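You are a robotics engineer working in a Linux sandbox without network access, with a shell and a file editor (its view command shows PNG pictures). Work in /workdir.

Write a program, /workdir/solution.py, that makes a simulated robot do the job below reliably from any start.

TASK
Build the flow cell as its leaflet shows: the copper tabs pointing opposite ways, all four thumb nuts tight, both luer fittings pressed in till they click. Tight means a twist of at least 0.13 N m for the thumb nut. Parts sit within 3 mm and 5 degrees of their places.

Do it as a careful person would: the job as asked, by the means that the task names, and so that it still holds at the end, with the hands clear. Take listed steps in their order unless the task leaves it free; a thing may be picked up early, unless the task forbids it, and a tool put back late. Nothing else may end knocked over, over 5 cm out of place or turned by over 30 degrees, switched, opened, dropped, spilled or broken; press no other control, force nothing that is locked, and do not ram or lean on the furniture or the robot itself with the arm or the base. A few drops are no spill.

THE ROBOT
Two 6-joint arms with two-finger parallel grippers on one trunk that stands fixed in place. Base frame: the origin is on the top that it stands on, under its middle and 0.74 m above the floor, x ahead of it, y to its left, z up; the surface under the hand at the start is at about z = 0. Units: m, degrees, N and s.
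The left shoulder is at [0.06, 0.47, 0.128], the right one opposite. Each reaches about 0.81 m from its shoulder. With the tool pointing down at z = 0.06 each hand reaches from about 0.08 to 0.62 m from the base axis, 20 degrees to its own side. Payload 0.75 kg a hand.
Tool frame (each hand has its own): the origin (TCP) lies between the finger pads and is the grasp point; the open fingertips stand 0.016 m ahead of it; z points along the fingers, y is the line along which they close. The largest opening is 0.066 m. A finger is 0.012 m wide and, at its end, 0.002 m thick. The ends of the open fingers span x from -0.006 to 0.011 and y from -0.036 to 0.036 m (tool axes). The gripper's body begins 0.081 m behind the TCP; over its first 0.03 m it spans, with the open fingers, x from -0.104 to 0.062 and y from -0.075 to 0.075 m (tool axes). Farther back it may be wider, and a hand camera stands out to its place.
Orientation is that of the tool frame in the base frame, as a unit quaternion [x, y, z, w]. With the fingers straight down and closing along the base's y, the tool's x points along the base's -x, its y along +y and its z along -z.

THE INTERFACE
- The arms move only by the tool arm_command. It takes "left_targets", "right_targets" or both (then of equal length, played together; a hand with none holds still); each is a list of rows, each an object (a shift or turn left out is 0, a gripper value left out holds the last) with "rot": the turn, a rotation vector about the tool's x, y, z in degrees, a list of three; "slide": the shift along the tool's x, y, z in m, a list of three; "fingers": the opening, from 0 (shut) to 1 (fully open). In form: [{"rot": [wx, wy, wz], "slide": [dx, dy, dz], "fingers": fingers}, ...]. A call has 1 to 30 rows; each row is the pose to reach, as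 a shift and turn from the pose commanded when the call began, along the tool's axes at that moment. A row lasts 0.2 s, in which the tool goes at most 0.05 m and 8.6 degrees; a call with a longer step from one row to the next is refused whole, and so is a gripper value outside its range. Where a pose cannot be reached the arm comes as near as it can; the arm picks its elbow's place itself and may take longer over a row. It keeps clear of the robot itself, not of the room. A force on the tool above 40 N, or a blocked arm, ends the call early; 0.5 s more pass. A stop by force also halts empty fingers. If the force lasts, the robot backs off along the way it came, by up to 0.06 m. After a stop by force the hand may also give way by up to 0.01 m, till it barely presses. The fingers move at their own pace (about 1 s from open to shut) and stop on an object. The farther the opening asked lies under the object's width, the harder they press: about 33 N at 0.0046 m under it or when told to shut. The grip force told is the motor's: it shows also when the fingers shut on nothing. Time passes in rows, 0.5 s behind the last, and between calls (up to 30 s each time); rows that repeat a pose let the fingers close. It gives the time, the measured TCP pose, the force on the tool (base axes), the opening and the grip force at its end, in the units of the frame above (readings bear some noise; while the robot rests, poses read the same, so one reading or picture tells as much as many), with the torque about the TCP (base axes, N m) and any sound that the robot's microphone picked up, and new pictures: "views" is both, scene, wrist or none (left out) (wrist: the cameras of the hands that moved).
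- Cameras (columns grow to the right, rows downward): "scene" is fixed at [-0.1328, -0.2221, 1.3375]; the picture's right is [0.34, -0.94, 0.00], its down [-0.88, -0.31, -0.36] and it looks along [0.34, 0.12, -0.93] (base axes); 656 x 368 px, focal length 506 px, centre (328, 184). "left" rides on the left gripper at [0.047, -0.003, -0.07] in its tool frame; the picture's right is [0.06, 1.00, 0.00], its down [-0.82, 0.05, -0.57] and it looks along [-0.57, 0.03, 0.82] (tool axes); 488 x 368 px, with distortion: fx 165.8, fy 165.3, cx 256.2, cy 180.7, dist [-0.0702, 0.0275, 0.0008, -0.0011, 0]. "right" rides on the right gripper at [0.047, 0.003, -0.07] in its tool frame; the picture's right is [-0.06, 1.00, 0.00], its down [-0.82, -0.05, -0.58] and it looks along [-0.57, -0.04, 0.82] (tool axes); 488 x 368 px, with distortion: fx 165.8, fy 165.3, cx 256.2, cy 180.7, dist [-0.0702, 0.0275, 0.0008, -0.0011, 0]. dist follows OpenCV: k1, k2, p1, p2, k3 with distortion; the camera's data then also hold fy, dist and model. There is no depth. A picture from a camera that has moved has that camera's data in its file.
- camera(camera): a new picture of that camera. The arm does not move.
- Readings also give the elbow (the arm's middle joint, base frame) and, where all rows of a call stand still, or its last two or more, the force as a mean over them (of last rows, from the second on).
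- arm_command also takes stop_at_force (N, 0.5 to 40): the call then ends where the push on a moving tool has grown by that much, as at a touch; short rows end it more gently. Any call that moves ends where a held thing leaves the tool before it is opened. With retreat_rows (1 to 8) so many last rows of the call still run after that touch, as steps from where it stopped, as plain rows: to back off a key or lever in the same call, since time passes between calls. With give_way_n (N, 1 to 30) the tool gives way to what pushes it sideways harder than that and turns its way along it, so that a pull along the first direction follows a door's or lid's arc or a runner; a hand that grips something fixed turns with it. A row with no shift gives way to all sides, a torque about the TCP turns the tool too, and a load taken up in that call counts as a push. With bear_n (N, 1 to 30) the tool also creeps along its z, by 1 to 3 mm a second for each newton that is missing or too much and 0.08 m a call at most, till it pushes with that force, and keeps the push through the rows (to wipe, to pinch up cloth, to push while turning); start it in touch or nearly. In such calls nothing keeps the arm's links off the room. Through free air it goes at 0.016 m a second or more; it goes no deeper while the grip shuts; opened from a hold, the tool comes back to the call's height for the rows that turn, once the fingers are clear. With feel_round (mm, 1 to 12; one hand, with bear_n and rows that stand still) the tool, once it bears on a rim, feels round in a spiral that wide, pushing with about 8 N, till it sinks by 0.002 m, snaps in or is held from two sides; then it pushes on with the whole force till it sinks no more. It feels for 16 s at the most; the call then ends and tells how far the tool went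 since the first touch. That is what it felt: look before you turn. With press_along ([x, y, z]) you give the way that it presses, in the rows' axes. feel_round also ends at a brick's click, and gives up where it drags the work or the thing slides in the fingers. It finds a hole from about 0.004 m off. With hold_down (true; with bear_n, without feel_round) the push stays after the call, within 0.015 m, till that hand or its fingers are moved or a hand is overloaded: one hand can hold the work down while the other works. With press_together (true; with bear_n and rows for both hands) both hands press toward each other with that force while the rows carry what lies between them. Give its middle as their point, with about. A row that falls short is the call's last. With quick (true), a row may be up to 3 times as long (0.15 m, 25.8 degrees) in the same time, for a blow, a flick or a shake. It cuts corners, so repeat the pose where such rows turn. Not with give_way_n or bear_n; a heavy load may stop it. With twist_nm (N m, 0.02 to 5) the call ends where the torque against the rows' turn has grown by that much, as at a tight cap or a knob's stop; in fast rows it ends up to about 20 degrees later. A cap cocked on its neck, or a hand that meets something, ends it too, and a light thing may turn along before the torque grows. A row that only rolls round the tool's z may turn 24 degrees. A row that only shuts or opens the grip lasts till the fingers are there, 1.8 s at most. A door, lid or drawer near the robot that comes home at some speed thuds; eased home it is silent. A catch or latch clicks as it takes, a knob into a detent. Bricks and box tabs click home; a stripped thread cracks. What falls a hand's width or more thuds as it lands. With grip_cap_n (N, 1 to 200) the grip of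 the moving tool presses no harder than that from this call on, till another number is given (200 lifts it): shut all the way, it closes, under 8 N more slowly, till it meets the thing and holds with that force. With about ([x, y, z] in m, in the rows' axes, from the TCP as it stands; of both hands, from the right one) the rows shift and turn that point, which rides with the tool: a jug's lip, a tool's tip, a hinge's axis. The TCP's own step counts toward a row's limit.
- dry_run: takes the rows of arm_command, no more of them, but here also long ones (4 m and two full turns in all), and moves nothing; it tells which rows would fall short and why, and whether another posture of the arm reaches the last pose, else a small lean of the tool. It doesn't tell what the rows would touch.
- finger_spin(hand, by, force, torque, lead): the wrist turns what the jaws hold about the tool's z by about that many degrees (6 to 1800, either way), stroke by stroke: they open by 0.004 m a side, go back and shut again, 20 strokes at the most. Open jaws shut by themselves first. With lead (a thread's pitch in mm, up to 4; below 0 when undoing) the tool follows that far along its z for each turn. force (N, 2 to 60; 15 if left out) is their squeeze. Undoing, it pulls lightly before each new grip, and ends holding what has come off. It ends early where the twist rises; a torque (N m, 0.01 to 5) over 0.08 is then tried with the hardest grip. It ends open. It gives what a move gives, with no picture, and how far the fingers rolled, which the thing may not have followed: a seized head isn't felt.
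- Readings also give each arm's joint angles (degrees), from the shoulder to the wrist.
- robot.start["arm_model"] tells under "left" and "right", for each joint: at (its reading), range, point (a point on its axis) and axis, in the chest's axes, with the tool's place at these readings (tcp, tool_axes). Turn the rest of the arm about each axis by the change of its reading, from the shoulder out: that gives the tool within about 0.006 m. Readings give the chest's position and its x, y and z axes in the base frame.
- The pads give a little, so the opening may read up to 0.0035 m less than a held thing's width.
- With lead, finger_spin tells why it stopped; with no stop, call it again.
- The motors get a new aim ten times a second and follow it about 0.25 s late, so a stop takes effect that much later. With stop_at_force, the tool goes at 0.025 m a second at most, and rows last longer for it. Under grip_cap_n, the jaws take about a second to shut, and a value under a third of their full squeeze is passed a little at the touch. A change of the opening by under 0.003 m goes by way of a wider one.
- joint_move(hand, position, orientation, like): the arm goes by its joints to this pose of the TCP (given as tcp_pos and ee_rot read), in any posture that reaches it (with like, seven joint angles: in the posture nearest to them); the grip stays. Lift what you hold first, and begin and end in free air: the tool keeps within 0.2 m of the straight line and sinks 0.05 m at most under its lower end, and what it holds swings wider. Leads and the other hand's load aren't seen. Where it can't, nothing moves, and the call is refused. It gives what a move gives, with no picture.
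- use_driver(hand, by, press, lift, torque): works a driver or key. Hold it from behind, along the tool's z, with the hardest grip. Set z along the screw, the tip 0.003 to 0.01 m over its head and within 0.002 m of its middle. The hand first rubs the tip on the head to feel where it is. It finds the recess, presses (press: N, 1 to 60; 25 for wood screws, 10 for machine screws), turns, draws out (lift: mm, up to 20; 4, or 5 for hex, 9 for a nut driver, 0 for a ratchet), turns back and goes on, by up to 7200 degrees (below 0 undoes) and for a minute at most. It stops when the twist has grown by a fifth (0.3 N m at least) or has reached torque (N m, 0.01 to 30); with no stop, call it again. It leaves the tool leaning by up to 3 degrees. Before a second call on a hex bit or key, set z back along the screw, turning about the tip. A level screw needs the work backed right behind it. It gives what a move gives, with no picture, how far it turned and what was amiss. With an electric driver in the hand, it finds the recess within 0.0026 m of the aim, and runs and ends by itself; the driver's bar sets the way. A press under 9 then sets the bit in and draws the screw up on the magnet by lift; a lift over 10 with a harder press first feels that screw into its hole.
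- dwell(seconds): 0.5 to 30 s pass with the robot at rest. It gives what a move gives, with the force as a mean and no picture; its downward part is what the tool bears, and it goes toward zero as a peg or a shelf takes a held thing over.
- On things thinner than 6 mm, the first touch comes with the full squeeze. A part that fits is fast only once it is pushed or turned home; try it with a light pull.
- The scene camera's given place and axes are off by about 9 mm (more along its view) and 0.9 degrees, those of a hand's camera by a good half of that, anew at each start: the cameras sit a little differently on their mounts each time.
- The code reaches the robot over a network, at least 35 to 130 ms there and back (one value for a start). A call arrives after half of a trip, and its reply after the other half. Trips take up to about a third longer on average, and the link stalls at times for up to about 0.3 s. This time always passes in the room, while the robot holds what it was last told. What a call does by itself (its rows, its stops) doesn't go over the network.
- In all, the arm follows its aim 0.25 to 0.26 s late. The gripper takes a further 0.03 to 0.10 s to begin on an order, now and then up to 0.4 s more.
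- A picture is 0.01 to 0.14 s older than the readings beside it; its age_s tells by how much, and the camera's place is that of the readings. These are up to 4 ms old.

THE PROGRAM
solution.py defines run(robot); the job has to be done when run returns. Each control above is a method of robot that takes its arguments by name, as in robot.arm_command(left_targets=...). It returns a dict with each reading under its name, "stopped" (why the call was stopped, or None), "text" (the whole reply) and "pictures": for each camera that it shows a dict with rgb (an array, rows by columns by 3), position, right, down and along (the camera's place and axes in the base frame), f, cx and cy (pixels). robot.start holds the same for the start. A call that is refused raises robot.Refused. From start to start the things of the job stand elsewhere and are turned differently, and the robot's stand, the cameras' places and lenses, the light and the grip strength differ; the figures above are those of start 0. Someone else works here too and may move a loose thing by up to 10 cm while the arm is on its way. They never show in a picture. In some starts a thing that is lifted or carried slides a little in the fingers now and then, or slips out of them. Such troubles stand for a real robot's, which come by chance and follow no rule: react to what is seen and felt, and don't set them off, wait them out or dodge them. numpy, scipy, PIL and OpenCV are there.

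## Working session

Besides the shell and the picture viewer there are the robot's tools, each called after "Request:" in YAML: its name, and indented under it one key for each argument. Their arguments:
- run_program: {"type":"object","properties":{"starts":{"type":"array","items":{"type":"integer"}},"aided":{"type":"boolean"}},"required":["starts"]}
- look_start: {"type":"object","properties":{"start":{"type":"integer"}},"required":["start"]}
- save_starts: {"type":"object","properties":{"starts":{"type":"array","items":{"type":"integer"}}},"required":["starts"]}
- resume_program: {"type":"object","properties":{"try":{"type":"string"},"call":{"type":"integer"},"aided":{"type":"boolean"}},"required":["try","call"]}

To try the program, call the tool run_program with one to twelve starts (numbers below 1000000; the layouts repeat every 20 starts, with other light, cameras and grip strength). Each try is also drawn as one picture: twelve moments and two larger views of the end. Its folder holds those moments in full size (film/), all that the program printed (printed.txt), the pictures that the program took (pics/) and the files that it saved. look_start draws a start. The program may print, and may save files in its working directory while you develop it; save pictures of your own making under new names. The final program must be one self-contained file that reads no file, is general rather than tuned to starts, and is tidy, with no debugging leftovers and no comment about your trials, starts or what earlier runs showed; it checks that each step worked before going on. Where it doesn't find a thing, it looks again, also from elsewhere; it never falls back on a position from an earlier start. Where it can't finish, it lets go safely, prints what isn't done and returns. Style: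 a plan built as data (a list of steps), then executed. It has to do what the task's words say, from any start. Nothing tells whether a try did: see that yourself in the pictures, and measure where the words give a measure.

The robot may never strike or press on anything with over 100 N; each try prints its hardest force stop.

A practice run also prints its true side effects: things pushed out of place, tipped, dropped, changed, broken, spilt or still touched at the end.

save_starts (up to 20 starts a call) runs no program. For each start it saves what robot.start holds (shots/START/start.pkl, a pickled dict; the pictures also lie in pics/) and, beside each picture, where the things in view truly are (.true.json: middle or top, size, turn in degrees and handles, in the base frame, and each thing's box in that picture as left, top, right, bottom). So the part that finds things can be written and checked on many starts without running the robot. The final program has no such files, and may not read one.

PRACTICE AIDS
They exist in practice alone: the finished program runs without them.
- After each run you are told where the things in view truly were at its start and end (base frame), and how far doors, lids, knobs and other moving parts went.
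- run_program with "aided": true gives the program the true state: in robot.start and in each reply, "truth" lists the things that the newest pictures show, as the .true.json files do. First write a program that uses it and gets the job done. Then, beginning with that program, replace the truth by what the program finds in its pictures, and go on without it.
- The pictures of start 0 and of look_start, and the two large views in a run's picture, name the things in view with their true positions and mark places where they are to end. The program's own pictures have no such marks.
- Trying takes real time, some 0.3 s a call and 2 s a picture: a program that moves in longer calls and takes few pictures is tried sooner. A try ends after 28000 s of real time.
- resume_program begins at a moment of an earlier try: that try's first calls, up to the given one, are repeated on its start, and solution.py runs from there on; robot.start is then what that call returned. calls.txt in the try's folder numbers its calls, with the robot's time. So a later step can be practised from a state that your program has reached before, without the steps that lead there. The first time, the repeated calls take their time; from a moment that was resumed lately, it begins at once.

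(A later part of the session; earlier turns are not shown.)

```bash
cd /workdir; ls -la . src dev; wc -l src/*; cat src/a_head.py src/b_shapes.py
```

```text
.:
total 96
drwxr-xr-x  9 agent agent  4096 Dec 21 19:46 .
drwxr-xr-x 22 root  root   4096 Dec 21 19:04 ..
drwxr-xr-x  2 agent agent  4096 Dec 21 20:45 dev
drwxr-xr-x  2 agent agent  4096 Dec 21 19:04 pics
drwxr-xr-x 20 agent agent  4096 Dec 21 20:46 runs
drwxr-xr-x 22 agent agent  4096 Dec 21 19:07 shots
-rw-r--r--  1 agent agent 55736 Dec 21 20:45 solution.py
drwxr-xr-x  2 agent agent  4096 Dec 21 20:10 src
drwxr-xr-x  3 agent agent  4096 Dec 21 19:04 start0
drwxr-xr-x  2 agent agent  4096 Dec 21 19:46 tmp

dev:
total 140
drwxr-xr-x 2 agent agent 4096 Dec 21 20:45 .
drwxr-xr-x 9 agent agent 4096 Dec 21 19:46 ..
-rw-r--r-- 1 agent agent  416 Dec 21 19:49 build.py
-rw-r--r-- 1 agent agent 4669 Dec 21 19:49 e1.py
-rw-r--r-- 1 agent agent  506 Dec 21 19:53 e2.py
-rw-r--r-- 1 agent agent 7251 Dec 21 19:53 e2lib.py
-rw-r--r-- 1 agent agent  913 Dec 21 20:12 e3.py
-rw-r--r-- 1 agent agent 1994 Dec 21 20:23 e4.py
-rw-r--r-- 1 agent agent 1975 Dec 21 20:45 e5.py
-rw-r--r-- 1 agent agent 1227 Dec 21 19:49 fits.py
-rw-r--r-- 1 agent agent  989 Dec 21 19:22 kin0.py
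-rw-r--r-- 1 agent agent 1567 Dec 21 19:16 m1.py
-rw-r--r-- 1 agent agent 2342 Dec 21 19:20 m2.py
-rw-r--r-- 1 agent agent  977 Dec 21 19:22 m3.py
-rw-r--r-- 1 agent agent 1445 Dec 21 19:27 m4.py
-rw-r--r-- 1 agent agent  758 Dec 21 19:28 m5.py
-rw-r--r-- 1 agent agent  907 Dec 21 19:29 m6.py
-rw-r--r-- 1 agent agent 1511 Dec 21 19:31 m7.py
-rw-r--r-- 1 agent agent 3794 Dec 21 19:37 m8.py
-rw-r--r-- 1 agent agent  691 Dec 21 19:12 mont.py
-rw-r--r-- 1 agent agent 4567 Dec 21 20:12 rec.py
-rw-r--r-- 1 agent agent  574 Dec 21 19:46 t1.py
-rw-r--r-- 1 agent agent  844 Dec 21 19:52 t2.py
-rw-r--r-- 1 agent agent 1185 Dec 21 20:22 t3.py
-rw-r--r-- 1 agent agent 2105 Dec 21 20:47 util.py
-rw-r--r-- 1 agent agent 5453 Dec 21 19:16 vis0.py
-rw-r--r-- 1 agent agent 1786 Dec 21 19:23 xarm.py
-rw-r--r-- 1 agent agent 8209 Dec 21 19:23 xbase.py
-rw-r--r-- 1 agent agent 1556 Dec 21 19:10 xlib.py

src:
total 68
drwxr-xr-x 2 agent agent  4096 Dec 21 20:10 .
drwxr-xr-x 9 agent agent  4096 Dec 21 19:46 ..
-rw-r--r-- 1 agent agent  2379 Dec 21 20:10 a_head.py
-rw-r--r-- 1 agent agent  8913 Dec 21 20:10 b_shapes.py
-rw-r--r-- 1 agent agent  9565 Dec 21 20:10 c_view.py
-rw-r--r-- 1 agent agent 17285 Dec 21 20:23 d_arm.py
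-rw-r--r-- 1 agent agent 11052 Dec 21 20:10 f_skills.py
   93 src/a_head.py
  220 src/b_shapes.py
  169 src/c_view.py
  353 src/d_arm.py
  233 src/f_skills.py
 1068 total
"""Builds the flow cell of the leaflet with two soft arms, guided by their hand cameras.

Lengths are in metres and poses are 4 x 4 matrices in the base frame. The frame of a
part lies in the middle of its underside, with x along its long side.
"""
from dataclasses import dataclass, field

import cv2
import numpy as np
from scipy.spatial.transform import Rotation

MM = 0.001


class Trouble(Exception):
    """A step did not work out as it should."""


class Dropped(Trouble):
    """The part has left the fingers."""


# ---------------------------------------------------------------- geometry

def frame(position=(0, 0, 0), rotation=None):
    pose = np.eye(4)
    pose[:3, 3] = position
    if rotation is not None:
        pose[:3, :3] = rotation
    return pose


def twist(step):
    """The pose given by a shift and a rotation vector."""
    return frame(step[:3], cv2.Rodrigues(np.array(step[3:], float))[0])


def untwist(pose):
    return np.r_[pose[:3, 3], Rotation.from_matrix(pose[:3, :3]).as_rotvec()]


def level(position, yaw=0.0):
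    """An upright pose, turned by yaw degrees."""
    return twist([*position, 0, 0, np.radians(yaw)])


def pointing_down(position, yaw=0.0, tilt=0.0):
    """A tool pose; with tilt, the fingers point forward and the camera comes lower."""
    return level(position, yaw) @ twist([0, 0, 0, 0, np.radians(180 - tilt), 0])


def inverse(pose):
    return frame(-pose[:3, :3].T @ pose[:3, 3], pose[:3, :3].T)


def apply(pose, points):
    return np.asarray(points) @ pose[:3, :3].T + pose[:3, 3]


def raised(pose, height):
    return frame((0, 0, height)) @ pose


def at_height(pose, z):
    return raised(pose, z - pose[2, 3])


def heading(pose):
    """The yaw of a part or of the tool in degrees, read off its y axis."""
    return np.degrees(np.arctan2(-pose[0, 1], pose[1, 1]))


def lean(pose):
    """The angle between a pose's z axis and the vertical, in degrees."""
    return np.degrees(np.arccos(np.clip(pose[2, 2], -1, 1)))


def wrap(angle, period=360):
    return (angle + period / 2) % period - period / 2


def apart(a, b):
    """The distance between two poses along the table."""
    return np.hypot(*(a[:2, 3] - b[:2, 3]))


def between(a, b, share):
    return a @ twist(untwist(inverse(a) @ b) * share)


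def unit(vectors):
    return vectors / (np.linalg.norm(vectors, axis=-1, keepdims=True) + 1e-12)


# ---------------------------------------------------------------- the parts' shapes

PLATE = np.array([45, 29]) * MM
WINDOW = np.array([22, 14]) * MM
FELT = np.array([21.5, 13.5]) * MM
SLAB = np.array([62, 46]) * MM
SLAB_TOP, FLOOR_TOP, ROD_TOP = 12 * MM, 24 * MM, 82 * MM
RODS = np.array([(36, 21), (-36, -21), (36, -21), (-36, 21)]) * MM
PORTS = np.array([(13, 0), (-13, 0)]) * MM
REST_HEIGHT = 15 * MM
NUT_RADIUS = 10.2 * MM
LUER_RADIUS, LUER_STEM, LUER_SHOULDER = 6.3 * MM, 8 * MM, 23 * MM
HEIGHT = {"copper": 2 * MM, "graphite": 5 * MM, "gasket": 2 * MM, "frame": 8 * MM,
          "membrane": 2 * MM, "end plate": 10 * MM, "felt": 7 * MM, "nut": 16 * MM,
          "luer": 30 * MM}
PLATES = ("copper", "graphite", "gasket", "frame", "membrane", "end plate")
ROUND = ("nut", "luer")
GRIP_WIDTH = {**dict.fromkeys(PLATES, 2 * PLATE[1]), "felt": 2 * FELT[1],
              "nut": 2 * NUT_RADIUS, "luer": 2 * LUER_RADIUS}


def segment(a, b, count, weight=1.0):
    """Edge samples along a line: rows of point, tangent and weight."""
    a, b = np.array(a, float), np.array(b, float)
    share = (np.arange(count)[:, None] + 0.5) / count
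    return np.c_[a + share * (b - a), np.tile(unit(b - a), (count, 1)), np.full(count, weight)]


def circle(middle, z, radius, count, weight=1.0):
    angle = np.arange(count) * 2 * np.pi / count
    c, s = np.cos(angle), np.sin(angle)
    return np.c_[middle[0] + radius * c, middle[1] + radius * s, np.full(count, z),
                 -s, c, 0 * c, np.full(count, weight)]


def rectangle(half, z, weight=1.0, x=0.0):
    corners = np.array([(1, -1), (1, 1), (-1, 1), (-1, -1), (1, -1)]) * half + (x, 0)
    sides = []
    for a, b in zip(corners, corners[1:]):
        trim = 2.5 * MM * unit(b - a)
        count = int(np.linalg.norm(b - a) / (3 * MM))
        sides.append(segment((*(a + trim), z), (*(b - trim), z), count, weight))
    return np.vstack(sides)


def block(half, bottom, top, eye):
    """The edges of a block that show from the eye; a wall seen edge-on blurs its rim."""
    rim = rectangle(half, top)
    sight = eye - rim[:, :3]
    facing = sight[:, 0] * rim[:, 4] - sight[:, 1] * rim[:, 3]
    wall = (top - bottom) * facing / (sight ** 2).sum(1)
    rim[(wall > 0.003) & (wall < 0.018), 6] = 0.15
    return np.vstack([rim, rectangle(half, bottom, 0.2)[wall >= 0.018]])


def barrel(middle, radius, bottom, top, eye, count, weight=1.0):
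    """The two outlines of an upright cylinder's wall."""
    sight = eye[:2] - middle
    near = min(radius / (np.linalg.norm(sight) + 1e-9), 1.0)
    toward = unit(sight)
    across = np.array([-toward[1], toward[0]]) * np.sqrt(1 - near ** 2)
    feet = [middle + radius * (near * toward + side * across) for side in (1, -1)]
    weight *= np.linalg.norm(sight) > max(1.5 * radius, 0.2 * abs(eye[2] - top))
    return np.vstack([segment((*foot, bottom), (*foot, top), count, weight) for foot in feet])


def near_arc(radius, z, eye, count, weight=1.0):
    """The part of a cylinder's rim that lies toward the eye."""
    rim = circle((0, 0), z, radius, count, weight)
    sight = unit(eye - rim[:, :3])
    return rim[(sight[:, :2] * rim[:, :2]).sum(1) > 0.15 * radius]


def top_face(kind):
    """The edges on the upper side of a flat part or a nut."""
    z = HEIGHT[kind]
    if kind == "nut":
        return np.vstack([circle((0, 0), z, NUT_RADIUS, 36), circle((0, 0), z, 2.6 * MM, 14)])
    if kind == "felt":
        return rectangle(FELT, z)
    return np.vstack([rectangle(PLATE, z), markings(kind)])


def markings(kind):
    """The holes, the window and the tab of a plate."""
    z = HEIGHT[kind]
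    edges = [circle(rod, z, 3 * MM, 12) for rod in RODS]
    if kind in ("gasket", "frame"):
        edges.append(rectangle(WINDOW, z))
    elif kind != "membrane":
        edges += [circle(port, z, 1.9 * MM, 8) for port in PORTS]
    if kind == "copper":
        tab = rectangle(np.array([10, 8]) * MM, z, x=55 * MM)
        edges += [tab[tab[:, 0] > 46 * MM], circle((57.5 * MM, 0), z, 2 * MM, 8)]
    return np.vstack(edges)


def hidden(points, eye, pose, half):
    """Which points a box hides from the eye."""
    local = inverse(pose)
    start = apply(local, points)
    way = apply(local, eye) - start
    way[np.abs(way) < 1e-9] = 1e-9
    ends = np.stack([(-half - start) / way, (half - start) / way])
    enter, leave = ends.min(0).max(1), ends.max(0).min(1)
    return (enter < leave) & (leave > 0) & (enter < 1)


def solid(half, bottom, top, middle=(0, 0)):
    """A box as its pose and half sizes."""
    return frame((*middle, (bottom + top) / 2)), np.r_[half, (top - bottom) / 2]


def unhidden(edges, eye, boxes):
    for pose, half in boxes:
        edges = edges[~hidden(edges[:, :3], eye, pose, half)]
    return edges


@dataclass(eq=False)
class Part:
    kind: str
    pose: np.ndarray

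    def faces(self):
        """Flat outlines by which to search for the part."""
        return [top_face(self.kind)]

    def edges(self, eye):
        """The edges that show from an eye point, both in the part's frame."""
        top = HEIGHT[self.kind]
        if self.kind == "nut":
            return np.vstack([top_face("nut"), near_arc(NUT_RADIUS, 4 * MM, eye, 36, 0.2),
                              barrel(np.zeros(2), NUT_RADIUS, 5 * MM, top, eye, 4, 0.5)])
        if self.kind == "luer":
            shoulder = circle((0, 0), LUER_SHOULDER, LUER_RADIUS, 24)
            barb = [solid(np.full(2, 2.6 * MM), LUER_SHOULDER, top)]
            return np.vstack([unhidden(shoulder, eye, barb), circle((0, 0), top, 2 * MM, 10, 0.5),
                              near_arc(LUER_RADIUS, LUER_STEM, eye, 24),
                              barrel(np.zeros(2), LUER_RADIUS, LUER_STEM, LUER_SHOULDER, eye, 8)])
        if self.kind == "felt":
            return block(FELT, 0, top, eye)
        edges = block(PLATE, 0, top, eye)
        if self.kind == "copper":
            edges = edges[(edges[:, 0] < 44 * MM) | (np.abs(edges[:, 1]) > 9 * MM)]
        return np.vstack([edges, markings(self.kind)])

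    def boxes(self):
        """Boxes that hold the part, in its frame."""
        round_ones = {"nut": np.full(2, NUT_RADIUS), "luer": np.full(2, LUER_RADIUS), "felt": FELT}
        top = HEIGHT[self.kind]
        boxes = [solid(round_ones.get(self.kind, PLATE) + 1 * MM, 0, top)]
        if self.kind == "copper":
            boxes.append(solid(np.array([11, 9]) * MM, 0, top, (55 * MM, 0)))
        return boxes


@dataclass(eq=False)
class Cell(Part):
    """The base with all that has been fitted on it; their poses are in the base's frame."""
    fitted: list = field(default_factory=list)

    def plates(self):
        return [part for part in self.fitted if part.kind in PLATES]

    def top(self):
        return FLOOR_TOP + sum(HEIGHT[plate.kind] for plate in self.plates())

    def faces(self):
        return [rectangle(SLAB, SLAB_TOP), rectangle(PLATE, self.top())]

    def rods(self):
        return [solid(np.full(2, 3 * MM), self.top(), ROD_TOP, rod) for rod in RODS]

    def boxes(self):
        return [solid(SLAB, 0, SLAB_TOP), solid(PLATE, SLAB_TOP, self.top()), *self.rods(),
                *self.fittings()]

    def fittings(self):
        """Boxes round what stands out of the stack: tabs, nuts and luers."""
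        return [(part.pose @ pose, half) for part in self.fitted
                for pose, half in part.boxes()[part.kind in (*PLATES, "felt"):]]

    def edges(self, eye):
        top = self.top()
        stack = solid(PLATE + 1.5 * MM, SLAB_TOP, top)
        slab = unhidden(block(SLAB, 0, SLAB_TOP, eye), eye, [stack])
        face = block(PLATE, SLAB_TOP, top, eye)
        if self.plates():
            face[:, 6] *= 0.25
        edges = unhidden(np.vstack([slab, face]), eye, self.rods() + self.fittings())
        if top < ROD_TOP - 20 * MM:
            rods = [barrel(rod, 2.5 * MM, top + 3 * MM, ROD_TOP - 5 * MM, eye,
                           int((ROD_TOP - top) / (6 * MM)), 0.7) for rod in RODS]
            edges = np.vstack([edges, *rods])
        return edges


FINGERTIP = 16 * MM
FULL_OPENING = 66 * MM


def finger_edges(opening):
    """The fingers' outlines in the tool frame, each with the finger on its right-hand side."""
    lines = [((-2.71, 0.34, 12.3), (-18.72, 4.79, -31.7), 30), ((7.7, 0, 16), (-0.3, 0, 16), 6),
             ((12.9, 11.53, -6.7), (9.22, 2.96, 12.3), 20)]
    edges = []
    for side in (1, -1):
        for a, b, count in lines:
            ends = (np.array([a, b]) * MM + (0, opening / 2, 0)) * (1, side, 1)
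            edges.append(segment(*ends[::side], count))
    return np.vstack(edges)


def finger_outlines(opening):
    outline = np.array([(-30, 7, -58), (-18.7, 4.3, -31.7), (-2.2, -0.7, 16.5), (9.2, -0.7, 17),
                        (14, 12, -6.7), (26, 26, -25), (33, 70, -40), (0, 90, -65)]) * MM
    return [(outline + (0, opening / 2, 0)) * (1, side, 1) for side in (1, -1)]
```

```bash
cd /workdir; cat src/c_view.py
```

```text
# ---------------------------------------------------------------- pictures

@dataclass
class Fit:
    """Where a shape lies before a camera, and how well the picture bears that out."""
    pose: np.ndarray
    information: np.ndarray
    support: float
    shown: float


class View:
    """One picture with its lens, and what stands in the way in it."""

    def __init__(self, picture):
        self.rgb = np.asarray(picture["rgb"])[..., :3]
        self.image = cv2.GaussianBlur(self.rgb.astype(np.float32), (0, 0), 0.6)
        axes = np.column_stack([picture["right"], picture["down"], picture["along"]])
        self.pose = frame(picture["position"], Rotation.from_matrix(axes).as_matrix())
        self.focal = np.array([picture["f"], picture.get("fy", picture["f"])])
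        self.centre = np.array([picture["cx"], picture["cy"]])
        self.lens = np.array(picture.get("dist", np.zeros(5)), float)
        self.clear = np.zeros(self.rgb.shape[:2], np.float32)
        self.clear[3:-3, 3:-3] = 1
        self.covers = []

    def pixels(self, points):
        """Projects points that are given in the camera's frame."""
        depth = np.maximum(points[..., 2], 0.1 * np.abs(points[..., :2]).max(-1) + 1e-4)
        x, y = points[..., 0] / depth, points[..., 1] / depth
        k1, k2, p1, p2, k3 = self.lens
        r = x * x + y * y
        gain = 1 + r * (k1 + r * (k2 + r * k3))
        bent = [x * gain + 2 * p1 * x * y + p2 * (r + 2 * x * x),
                y * gain + 2 * p2 * x * y + p1 * (r + 2 * y * y)]
        return np.stack(bent, -1) * self.focal + self.centre

    @staticmethod
    def lookup(image, pixels, how=cv2.INTER_LINEAR):
        pixels = np.clip(pixels, -100, 2000).astype(np.float32)
        return cv2.remap(image, pixels[..., 0], pixels[..., 1], how)

    def block_out(self, outline):
        """Marks a polygon, given in the camera's frame, as hiding what is behind it."""
        rim = np.vstack([np.linspace(a, b, 6) for a, b in zip(outline, np.roll(outline, -1, 0))])
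        cv2.fillPoly(self.clear, [np.clip(self.pixels(rim), -3000, 3000).astype(np.int32)], 0)

    def shows(self, points):
        """Which of the points, in the camera's frame, are in plain sight."""
        flat = points.reshape(-1, 3)
        seen = self.lookup(self.clear, self.pixels(points)).ravel() > 0.99
        for pose, half in self.covers:
            seen &= ~hidden(flat, np.zeros(3), pose, half)
        return seen.reshape(points.shape[:-1])

    def trace(self, pose, edges, reach, polarity=0):
        """Looks across each edge sample for the picture's edge: its place, normal and clarity."""
        pixels = self.pixels(apply(pose, edges[:, :3]))
        along = unit(self.pixels(apply(pose, edges[:, :3] + 1e-4 * edges[:, 3:6])) - pixels)
        normal = np.c_[along[:, 1], -along[:, 0]]
        steps = np.arange(-reach - 1, reach + 1.01, 0.5)
        profile = self.lookup(self.image, pixels[:, None] + steps[:, None] * normal[:, None],
                              cv2.INTER_CUBIC)
        change = profile[:, 2:] - profile[:, :-2]
        grey = change.mean(2)
        slope = np.sqrt(grey ** 2 + 4 * change.var(2)) * (grey * polarity >= 0)
        peak = (slope[:, 1:-1] >= slope[:, :-2]) & (slope[:, 1:-1] > slope[:, 2:])
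        merit = peak * np.sqrt(slope[:, 1:-1]) * np.exp(-0.5 * (steps[2:-2] / reach) ** 2)
        rows, best = np.arange(len(edges)), merit.argmax(1) + 1
        before, at, after = (slope[rows, best + i] for i in (-1, 0, 1))
        shift = np.clip(0.25 * (before - after) / np.minimum(before - 2 * at + after, -1e-6), -1, 1)
        contrast = at / (profile[rows, best + 1].mean(1) + 40)
        clarity = np.clip((contrast - 0.015) / 0.035, 0, 1) * peak.any(1)
        return pixels + (steps[best + 1] + shift)[:, None] * normal, normal, clarity

    def fit(self, pose, shape, spread, reaches=(5, 4, 3, 2, 1.5), polarity=0):
        """Lays a shape's edges on the picture's, from a first pose with the covariance spread."""
        first, prior = pose, np.linalg.inv(spread)
        nudges = [twist(step) for step in np.eye(6) * 1e-5]
        for reach in reaches:
            edges = shape(inverse(pose)[:3, 3])
            edges = edges[self.shows(apply(pose, edges[None, :, :3]))[0] & (edges[:, 6] > 0)]
            if len(edges) < 8:
                return Fit(first, np.zeros((6, 6)), 0.0, 0.0)
            found, normal, clarity = self.trace(pose, edges, reach, polarity)
            for width in (0.6, 0.35, 0.35):
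                poses = [pose] + [pose @ nudge for nudge in nudges]
                pixels = self.pixels(np.stack([apply(each, edges[:, :3]) for each in poses]))
                misses = ((pixels - found) * normal).sum(2)
                miss, slope = misses[0], (misses[1:] - misses[0]).T / 1e-5
                weight = edges[:, 6] * clarity / (1 + (miss / (width * reach)) ** 2) ** 2
                weight /= 0.2 + 0.004 * weight.sum()
                information = slope.T @ (slope * weight[:, None])
                pull = slope.T @ (weight * miss) + prior @ untwist(inverse(first) @ pose)
                pose = pose @ twist(-np.linalg.solve(information + prior, pull))
        support = np.average(clarity * (np.abs(miss) < 0.9), weights=edges[:, 6])
        return Fit(pose, information, support, edges[:, 6].sum())

    def grope(self, pose, shape, spread, samples=1500, count=5):
        """Like fit, for a first pose that may be far off: tries the best of many poses round it."""
        steps = np.random.default_rng(0).multivariate_normal(np.zeros(6), spread, samples)
        poses = np.array([pose @ twist(step) for step in steps])
        edges = shape(inverse(pose)[:3, 3])
        edges = edges[edges[:, 6] >= 0.5]
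        points = edges[:, :3] @ poses[:, :3, :3].transpose(0, 2, 1) + poses[:, None, :3, 3]
        pixels = self.pixels(points)
        along = self.pixels(points + 1e-4 * edges[:, 3:6] @ poses[:, :3, :3].transpose(0, 2, 1))
        x, y = np.moveaxis(unit(along - pixels), -1, 0)
        field = self.lookup(cv2.GaussianBlur(edge_directions(self.image), (0, 0), 1.2), pixels)
        seen = self.lookup(self.clear, pixels)
        agreement = (field[..., 0] * (y * y - x * x) - field[..., 1] * 2 * x * y) * seen
        scores = agreement.sum(1) / (seen.sum(1) + 0.2 * len(edges))
        fits = [self.fit(poses[i], shape, spread) for i in np.argsort(-scores)[:count]]
        return max(fits, key=lambda fit: fit.support)

    def from_above(self, ground, z, span, grain):
        """The picture laid on a square of the plane z of a frame, and where it is clear."""
        line = np.arange(-round(span / grain), round(span / grain) + 1) * grain
        x, y = np.meshgrid(line, line)
        points = apply(inverse(self.pose) @ ground, np.dstack([x, y, np.full_like(x, z)]))
        return self.lookup(self.image, self.pixels(points)), self.shows(points)

    def match(self, faces, ground, span, yaws, grain=1.5 * MM, count=4):
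        """The poses near ground at which flat outlines best match, as (score, pose)."""
        margin = int(max(np.hypot(face[:, 0], face[:, 1]).max() for face in faces) / grain) + 2
        size = round(span / grain)
        layers = []
        for face in faces:
            image, clear = self.from_above(ground, face[0, 2], (size + margin) * grain, grain)
            clear = cv2.erode(clear.astype(np.float32), np.ones((3, 3)))
            layers.append((face, edge_directions(image) * clear[..., None], clear))
        whole = sum(len(face) for face in faces)
        scores = []
        for yaw in yaws:
            total = seen = 0
            for face, directions, clear in layers:
                turn = level((0, 0, 0), yaw)
                column, row = (np.round(apply(turn, face[:, :3])[:, :2] / grain).astype(int) + margin).T
                x, y = apply(turn, face[:, 3:6])[:, :2].T
                stencil = np.zeros((2 * margin + 1, 2 * margin + 1, 3), np.float32)
                np.add.at(stencil, (row, column), np.c_[y * y - x * x, -2 * x * y, x * x + y * y])
                total = total + cv2.matchTemplate(directions, stencil[..., :2].copy(), cv2.TM_CCORR)
                seen = seen + cv2.matchTemplate(clear, stencil[..., 2].copy(), cv2.TM_CCORR)
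            scores.append(total / np.maximum(0.75 * seen + 0.25 * whole, 0.5 * whole))
        scores, found = np.array(scores), []
        for _ in range(count):
            turn, row, column = np.unravel_index(scores.argmax(), scores.shape)
            place = ((column - size) * grain, (row - size) * grain, 0)
            found.append((scores[turn, row, column], ground @ level(place, yaws[turn])))
            alike = np.abs(wrap(np.array(yaws) - yaws[turn])) < 20
            scores[alike, max(row - 3, 0):row + 4, max(column - 3, 0):column + 4] = -1
        return found


def edge_directions(image):
    """For each pixel the doubled angle of the edge there, as a vector of length up to one."""
    grey = image.mean(2, keepdims=True)
    image = (grey + 2 * (image - grey)) / (cv2.blur(grey, (3, 3))[..., None] + 40)
    gx, gy = cv2.Sobel(image, -1, 1, 0) / 8, cv2.Sobel(image, -1, 0, 1) / 8
    xx, yy, xy = (gx * gx).mean(2), (gy * gy).mean(2), (gx * gy).mean(2)
    return cv2.GaussianBlur(np.dstack([xx - yy, 2 * xy]) / (xx + yy + 0.0008)[..., None], (0, 0), 0.7)


def spread_of(shifts, turns):
    """A covariance of poses from standard deviations in mm and degrees."""
    shifts, turns = np.broadcast_to(shifts, 3), np.broadcast_to(turns, 3)
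    return np.diag(np.r_[shifts * MM, np.radians(turns)] ** 2)
```

```bash
cd /workdir; cat src/d_arm.py
```

```text
# ---------------------------------------------------------------- arms

LIVE_JOINTS = [0, 1, 3, 4, 5, 6]
UPPER_ARM, FOREARM, HAND, ELBOW_KINK = 0.306, 0.300, 0.200, np.radians(11.3)
LONGEST_REACH = 0.599
FRICTION = np.radians([0.3, 0.55, 0.42, 0.15, 0.1, 0.33])
STIFFNESS = np.array([43.0, 265.0, 227.0, 10.0, 37.0, 10.0])
CARRY_HEIGHT = 0.135


class Chain:
    """The kinematics of one arm."""

    def __init__(self, model, chest):
        self.rest = np.radians(model["at"])[LIVE_JOINTS]
        self.limits = np.radians(model["range"])[LIVE_JOINTS]
        self.points = np.array(model["point"])[LIVE_JOINTS] + chest
        self.axes = unit(np.array(model["axis"])[LIVE_JOINTS])
        axes = Rotation.from_matrix(np.array(model["tool_axes"]).T).as_matrix()
        self.tool = frame(model["tcp"] + chest, axes)
        self.shoulder = self.points[1]

    def forward(self, joints):
        """The tool's pose and its Jacobian."""
        pose, axes, points = np.eye(4), [], []
        for axis, point, angle in zip(self.axes, self.points, joints - self.rest):
            axes.append(pose[:3, :3] @ axis)
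            points.append(apply(pose, point))
            turn = cv2.Rodrigues(axis * angle)[0]
            pose = pose @ frame(point - turn @ point, turn)
        pose = pose @ self.tool
        return pose, np.vstack([np.cross(axes, pose[:3, 3] - points).T, np.transpose(axes)])

    def solve(self, pose, joints=None):
        """The joint angles for a pose, starting from the given ones."""
        joints = self.guess(pose) if joints is None else joints
        for _ in range(15):
            here, jacobian = self.forward(joints)
            turn = Rotation.from_matrix(pose[:3, :3] @ here[:3, :3].T).as_rotvec()
            miss = np.r_[pose[:3, 3] - here[:3, 3], turn]
            if np.abs(miss).max() < 1e-5:
                break
            step = np.linalg.solve(jacobian.T @ jacobian + 1e-6 * np.eye(6), jacobian.T @ miss)
            joints = joints + step / max(1.0, np.abs(step).max() / 0.4)
        return joints

    def wrist(self, pose):
        """From the shoulder to the wrist."""
        return pose[:3, 3] - HAND * pose[:3, 2] - self.shoulder

    def bearing(self, pose):
        x, y, _ = self.wrist(pose)
        return np.degrees(np.arctan2(y, x))

    def guess(self, pose):
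        wrist = self.wrist(pose)
        span = np.clip(np.linalg.norm(wrist), 0.1, LONGEST_REACH)
        spread = np.arccos(span / (UPPER_ARM + FOREARM))
        slope = np.arctan2(np.hypot(*wrist[:2]), wrist[2])
        sense, bearing = self.axes[0, 2], self.bearing(pose)
        return np.array([sense * np.radians(bearing), slope - spread - ELBOW_KINK,
                         2 * spread + ELBOW_KINK, 0, np.pi - slope - spread,
                         sense * np.radians(wrap(bearing - heading(pose)))])

    def within_reach(self, pose):
        """The pose, shifted along the table into the ring that the arm can work in."""
        wrist = self.wrist(pose)
        farthest = np.sqrt(max(LONGEST_REACH ** 2 - wrist[2] ** 2, 0.04))
        radius = np.hypot(*wrist[:2])
        shift = (np.clip(radius, 0.14, farthest) - radius) * unit(wrist[:2])
        return frame((*shift, 0)) @ pose

    def strain(self, pose):
        """Zero for a comfortable pose, one and more at the ends of reach or of a joint's range."""
        stretch = (np.linalg.norm(self.wrist(pose)) - 0.55) / (LONGEST_REACH - 0.55)
        if stretch >= 1:
            return stretch
        joints = self.solve(pose)
        room = np.minimum(joints - self.limits[:, 0], self.limits[:, 1] - joints).min()
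        return max(0.0, stretch, (25 - np.degrees(room)) / 15, (30 - np.degrees(joints[4])) / 15,
                   (0.19 - np.hypot(*self.wrist(pose)[:2])) / 0.05)


class Arm:
    """One arm and its camera.

    The motors read the joints wrongly by steady offsets and the camera sits off its stated
    place. Both errors are learnt from what the camera sees (a Kalman filter), so that all
    poses given to and taken from this class are true ones.
    """

    def __init__(self, robot, side):
        self.robot, self.side = robot, side
        start = robot.start
        self.chain = Chain(start["arm_model"][side], np.array(start["chest position"]))
        self.offsets, self.sag, self.sense = np.zeros(6), np.zeros(6), np.zeros(6)
        self.take(start)
        self.aim = self.read
        self.mount = inverse(self.read) @ View(start["pictures"][side]).pose
        self.doubt = np.zeros((18, 18))
        self.doubt[:6, :6] = np.diag(np.radians([0.8, 0.6, 0.8, 2, 2, 3.5]) ** 2)
        self.doubt[6:12, 6:12] = spread_of(5, 0.4)
        self.seen_from, self.sightings = self.joints, {}
        self.view, self.load, self.hold = None, None, None

    # ---- state

    def take(self, reply):
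        side = self.side
        turn = Rotation.from_quat(reply[side + "_ee_rot"]).as_matrix()
        self.read = frame(reply[side + "_tcp_pos"], turn)
        self.joints = self.chain.solve(self.read, np.radians(reply[side + "_joint angles"])[LIVE_JOINTS])
        self.opening = reply[side + "_grip_width"]
        self.reply = reply

    @property
    def pose(self):
        return self.chain.forward(self.joints + self.offsets)[0]

    def joints_for(self, pose, near=None):
        near = self.joints if near is None else near
        return self.chain.solve(pose, near + self.offsets) - self.offsets

    def aim_for(self, joints, sense):
        """The command under which joints that move the given ways get to these angles."""
        return self.chain.forward(joints + self.sag + sense * FRICTION)[0]

    # ---- motion

    def call(self, control, **arguments):
        """Runs a control after which the commanded pose is known only roughly."""
        self.take(getattr(self.robot, control)(**arguments))
        self.sense = np.zeros(6)
        self.aim = self.read if self.reply["stopped"] else self.aim_for(self.joints, self.sense)
        if self.load and self.opening < GRIP_WIDTH[self.load.kind] / 2:
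            part, self.load = self.load, None
            part.pose = self.pose @ self.hold
            raise Dropped(f"the {part.kind} slipped out of the fingers")
        return self.reply

    def send(self, aims, opening=None, **options):
        """Plays commanded poses, a row each."""
        for first in range(0, len(aims), 20):
            rows = []
            for aim in aims[first:first + 20]:
                step = untwist(inverse(self.aim) @ aim)
                rows.append({"slide": step[:3].tolist(), "rot": np.degrees(step[3:]).tolist()})
                if opening is not None:
                    rows[-1]["fingers"] = float(np.clip(opening / FULL_OPENING, 0, 1))
            self.call("arm_command", **{self.side + "_targets": rows}, **options)
            if self.reply["stopped"]:
                return False
            self.aim = aim
        return True

    def follow(self, poses, opening=None, free=True, **options):
        """Goes through true poses, leading each joint by its friction."""
        path = [self.joints]
        for pose in poses:
            path.append(self.joints_for(pose, path[-1]))
        sense, aims = self.sense, [self.aim]
        for before, joints in zip(path, path[1:]):
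            moving = np.abs(path[-1] - path[0]) + np.abs(joints - before) > np.radians(0.15)
            sense = np.where(moving & (joints != before), np.sign(joints - before), sense)
            aims += in_rows(aims[-1], self.aim_for(joints, sense))
        done = self.send(aims[1:] + aims[-1:], opening, **options)
        if done:
            self.sense = sense
            if free:
                gain = 0.5 * (np.abs(path[-1] - path[max(len(path) - 4, 0)]) > np.radians(1))
                self.sag = np.clip(self.sag + gain * (path[-1] - self.joints), -0.03, 0.03)
        return done

    def glide(self, goal, step=0.02, **options):
        """A straight move."""
        here = self.pose
        way = untwist(inverse(here) @ goal)
        count = int(max(np.linalg.norm(way[:3]) / step, np.linalg.norm(way[3:]) / 0.12)) + 1
        shares = np.arange(1, count + 1) / count
        return self.follow([self.chain.within_reach(between(here, goal, s)) for s in shares], **options)

    def travel(self, goal, opening=None):
        """Goes up to carrying height, across and down, turning the way the wrist allows."""
        chain, here = self.chain, self.pose
        goal = chain.within_reach(goal)
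        height = max(CARRY_HEIGHT, min(here[2, 3], goal[2, 3]))
        first, last = (raised(end, max(height - end[2, 3], 0)) for end in (here, goal))
        yaws = [chain.bearing(end) + wrap(heading(end) - chain.bearing(end)) for end in (first, last)]
        leans = [level((0, 0, 0), -yaw) @ frame(rotation=end[:3, :3])
                 for yaw, end in zip(yaws, (first, last))]
        turn = abs(yaws[1] - yaws[0]) + abs(lean(first) - lean(last))
        count = int(max(np.linalg.norm(last[:3, 3] - first[:3, 3]) / 0.035, turn / 7)) + 1
        poses = climb(here, first)
        for share in np.arange(1, count + 1) / count:
            place = first[:3, 3] + share * (last[:3, 3] - first[:3, 3])
            poses.append(level(place, yaws[0] + share * (yaws[1] - yaws[0])) @ between(*leans, share))
        poses += poses[-1:] + climb(last, goal)
        return self.follow([chain.within_reach(pose) for pose in poses], opening)

    def settle(self, goal, tolerance=0.7 * MM, tries=8):
        """Comes to rest at a pose with a run-up from above, over again till it is close enough.

        The joints stick, so they cannot creep there; but a run-up ends much the same each time.
        """
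        joints = self.joints_for(goal)
        rise = self.joints_for(raised(goal, 0.01), joints) - joints
        side = np.where(np.abs(rise) > np.radians(0.25), np.sign(rise), -self.sense + (self.sense == 0))
        run_up = rise + side * np.maximum(np.radians(0.6) - np.abs(rise), 0)
        for attempt in range(tries):
            aims = [self.aim]
            for share, sense in ((1, side), (1, side), (0.66, -side), (0.33, -side), (0, -side), (0, -side)):
                aims += in_rows(aims[-1], self.aim_for(joints + share * run_up, sense))
            if not self.send(aims[1:]):
                return False
            self.sense = -side
            gain = max(0.7 / (1 + attempt), 0.25)
            self.sag = np.clip(self.sag + gain * (joints - self.joints), -0.03, 0.03)
            miss = self.pose[:3, 3] - goal[:3, 3]
            log("   settle", attempt, miss * 1000, round(wrap(heading(self.pose) - heading(goal)), 1))  #dev
            if np.hypot(*miss[:2]) < tolerance and abs(miss[2]) < 2 * tolerance:
                return True
        return False

    def fingers(self, opening, **options):
        sense = self.sense
        self.send([self.aim], opening, **options)
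        self.sense = sense

    # ---- sight

    def look(self):
        """A picture from the hand, with the fingers and the load marked as being in the way."""
        view = View(self.robot.camera(camera=self.side)["pictures"][self.side])
        view.pose = self.pose @ self.mount
        for outline in finger_outlines(self.opening):
            view.block_out(apply(inverse(self.mount), outline))
        if self.load:
            self.study_load(view)
        self.drift()
        self.view = view
        return view

    def study_load(self, view):
        """Measures how the load sits in the fingers, and marks it as being in the way."""
        pose, shape = inverse(self.mount) @ self.hold, self.load.edges
        stiff = 3 if self.load.kind in PLATES else 1.5
        fit = view.fit(pose, shape, spread_of(1, stiff))
        if fit.support < 0.75:
            wide = view.grope(pose, shape, spread_of((3, 1, 3), (2, 6, 1)))
            log("   grope", round(fit.support, 2), round(wide.support, 2))  #dev
            fit = wide if wide.support > fit.support + 0.1 else fit
        log("   load", round(fit.support, 2), round(fit.shown), show(inverse(self.hold) @ self.mount @ fit.pose))  #dev
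        if fit.support > 0.55:
            self.hold = self.mount @ fit.pose
        view.covers = [(inverse(self.mount) @ self.hold @ pose, half) for pose, half in self.load.boxes()]

    def find_mount(self, views):
        """Learns where the camera sits from the fingers in its pictures: (view, opening) pairs."""
        view, opening = views[0]
        edges = finger_edges(opening)[::2]
        line = np.arange(-18, 18.1, 1.5) * MM
        shifts = np.stack(np.meshgrid(line, line, line), -1).reshape(-1, 3)
        points = apply(inverse(self.mount), edges[:, :3]) - shifts[:, None]
        pixels = view.pixels(points)
        along = unit(view.pixels(points + 1e-4 * edges[:, 3:6] @ self.mount[:3, :3]) - pixels)
        aside = 3 * np.stack([-along[..., 1], along[..., 0]], -1)
        light = cv2.GaussianBlur(np.log(view.image.max(2) + 10), (0, 0), 1.2)
        inside, outside = view.lookup(light, pixels - aside), view.lookup(light, pixels + aside)
        contrast = np.clip(outside - inside, -0.7, 0.7).mean(1) - inside.mean(1)
        tool = inverse(self.mount @ frame(shifts[contrast.argmax()]))
        spread, support = spread_of(3, 0.3), []
        for view, opening in views:
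            fit = view.fit(tool, lambda eye: finger_edges(opening), spread, polarity=-1)
            support.append(fit.support)
            if fit.support > 0.6:
                tool, spread = fit.pose, np.linalg.inv(np.linalg.inv(spread) + fit.information)
        if max(support) <= 0.6:
            return False
        self.mount = inverse(tool)
        self.doubt[6:12, 6:12] = spread_of(0.4, 0.3)
        return True

    def expect(self, spread):
        """Begins to watch another part, whose pose is known with the covariance spread."""
        self.doubt[12:, :] = self.doubt[:, 12:] = 0
        self.doubt[12:, 12:] = spread

    def sensitivity(self, pose):
        """How a part's pose before the camera changes with each quantity that is learnt."""
        tool, jacobian = self.chain.forward(self.joints + self.offsets)
        camera = tool @ self.mount
        axes = np.c_[jacobian[3:], np.zeros((3, 3)), camera[:3, :3]]
        shifts = np.c_[jacobian[:3], camera[:3, :3], np.zeros((3, 3))]
        pivots = np.array([tool[:3, 3]] * 6 + [camera[:3, 3]] * 6)
        shifts = shifts + np.cross(axes.T, pose[:3, 3] - pivots).T
        back = pose[:3, :3].T
        return np.c_[-np.vstack([back @ shifts, back @ axes]), np.eye(6)]

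    def drift(self):
        """Lets the offsets grow less certain with the way that the joints have gone."""
        way = np.abs(self.joints - self.seen_from)
        way = np.minimum(way + 0.2 * way.sum(), 1.0)
        self.doubt[:6, :6] += np.diag((np.radians(0.02) + 0.003 * way) ** 2)
        self.seen_from = self.joints

    def behold(self, view, part, poses=None, least=0.7):
        """Fits the watched part to a picture from some first poses, and learns from the best fit."""
        tried = []
        for pose in poses or [part.pose]:
            slope = self.sensitivity(pose)
            tried.append((view.fit(inverse(view.pose) @ pose, part.edges, slope @ self.doubt @ slope.T), pose))
        fit, pose = max(tried, key=lambda pair: pair[0].support)
        if fit.support < least:
            log("   NOT SEEN", part.kind, round(fit.support, 2), round(fit.shown))  #dev
            return False
        self.learn(view, part, pose, fit)
        self.sightings[part] = self.joints, fit.pose
        return True

    def recall(self, part):
        """Where this arm last saw a part, by all that it has learnt since."""
        joints, pose = self.sightings[part]
        pose = self.chain.forward(joints + self.offsets)[0] @ self.mount @ pose
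        return level((*pose[:2, 3], part.pose[2, 3]), heading(pose))

    def learn(self, view, part, pose, fit):
        """Updates the calibration and the watched part's pose from a fit that began at pose."""
        slope = self.sensitivity(pose)
        spread = slope @ self.doubt @ slope.T
        gain = self.doubt @ slope.T @ np.linalg.inv(spread)
        change = gain @ untwist(inverse(pose) @ view.pose @ fit.pose)
        left = np.linalg.inv(np.linalg.inv(spread) + fit.information)
        self.doubt = self.doubt - gain @ (spread - left) @ gain.T
        self.offsets = self.offsets + change[:6]
        log("   learn", part.kind, round(fit.support, 2), round(fit.shown), "innov", show(inverse(pose) @ view.pose @ fit.pose), "offs", np.degrees(self.offsets), "sd", np.sqrt(np.diag(left))[:3] * 1e3)  #dev
        self.mount = self.mount @ twist(change[6:12])
        view.pose = self.pose @ self.mount
        part.pose = view.pose @ fit.pose
        log("      ->", xyz(part.pose))  #dev


def in_rows(start, goal):
    """Splits a commanded step into rows that are short enough."""
    way = untwist(inverse(start) @ goal)
    count = int(max(np.linalg.norm(way[:3]) / 0.047, np.degrees(np.linalg.norm(way[3:])) / 8.2)) + 1
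    return [between(start, goal, (i + 1) / count) for i in range(count)]


def climb(start, goal):
    count = int(np.ceil(abs(goal[2, 3] - start[2, 3]) / 0.025))
    return [between(start, goal, (i + 1) / count) for i in range(count)]
```

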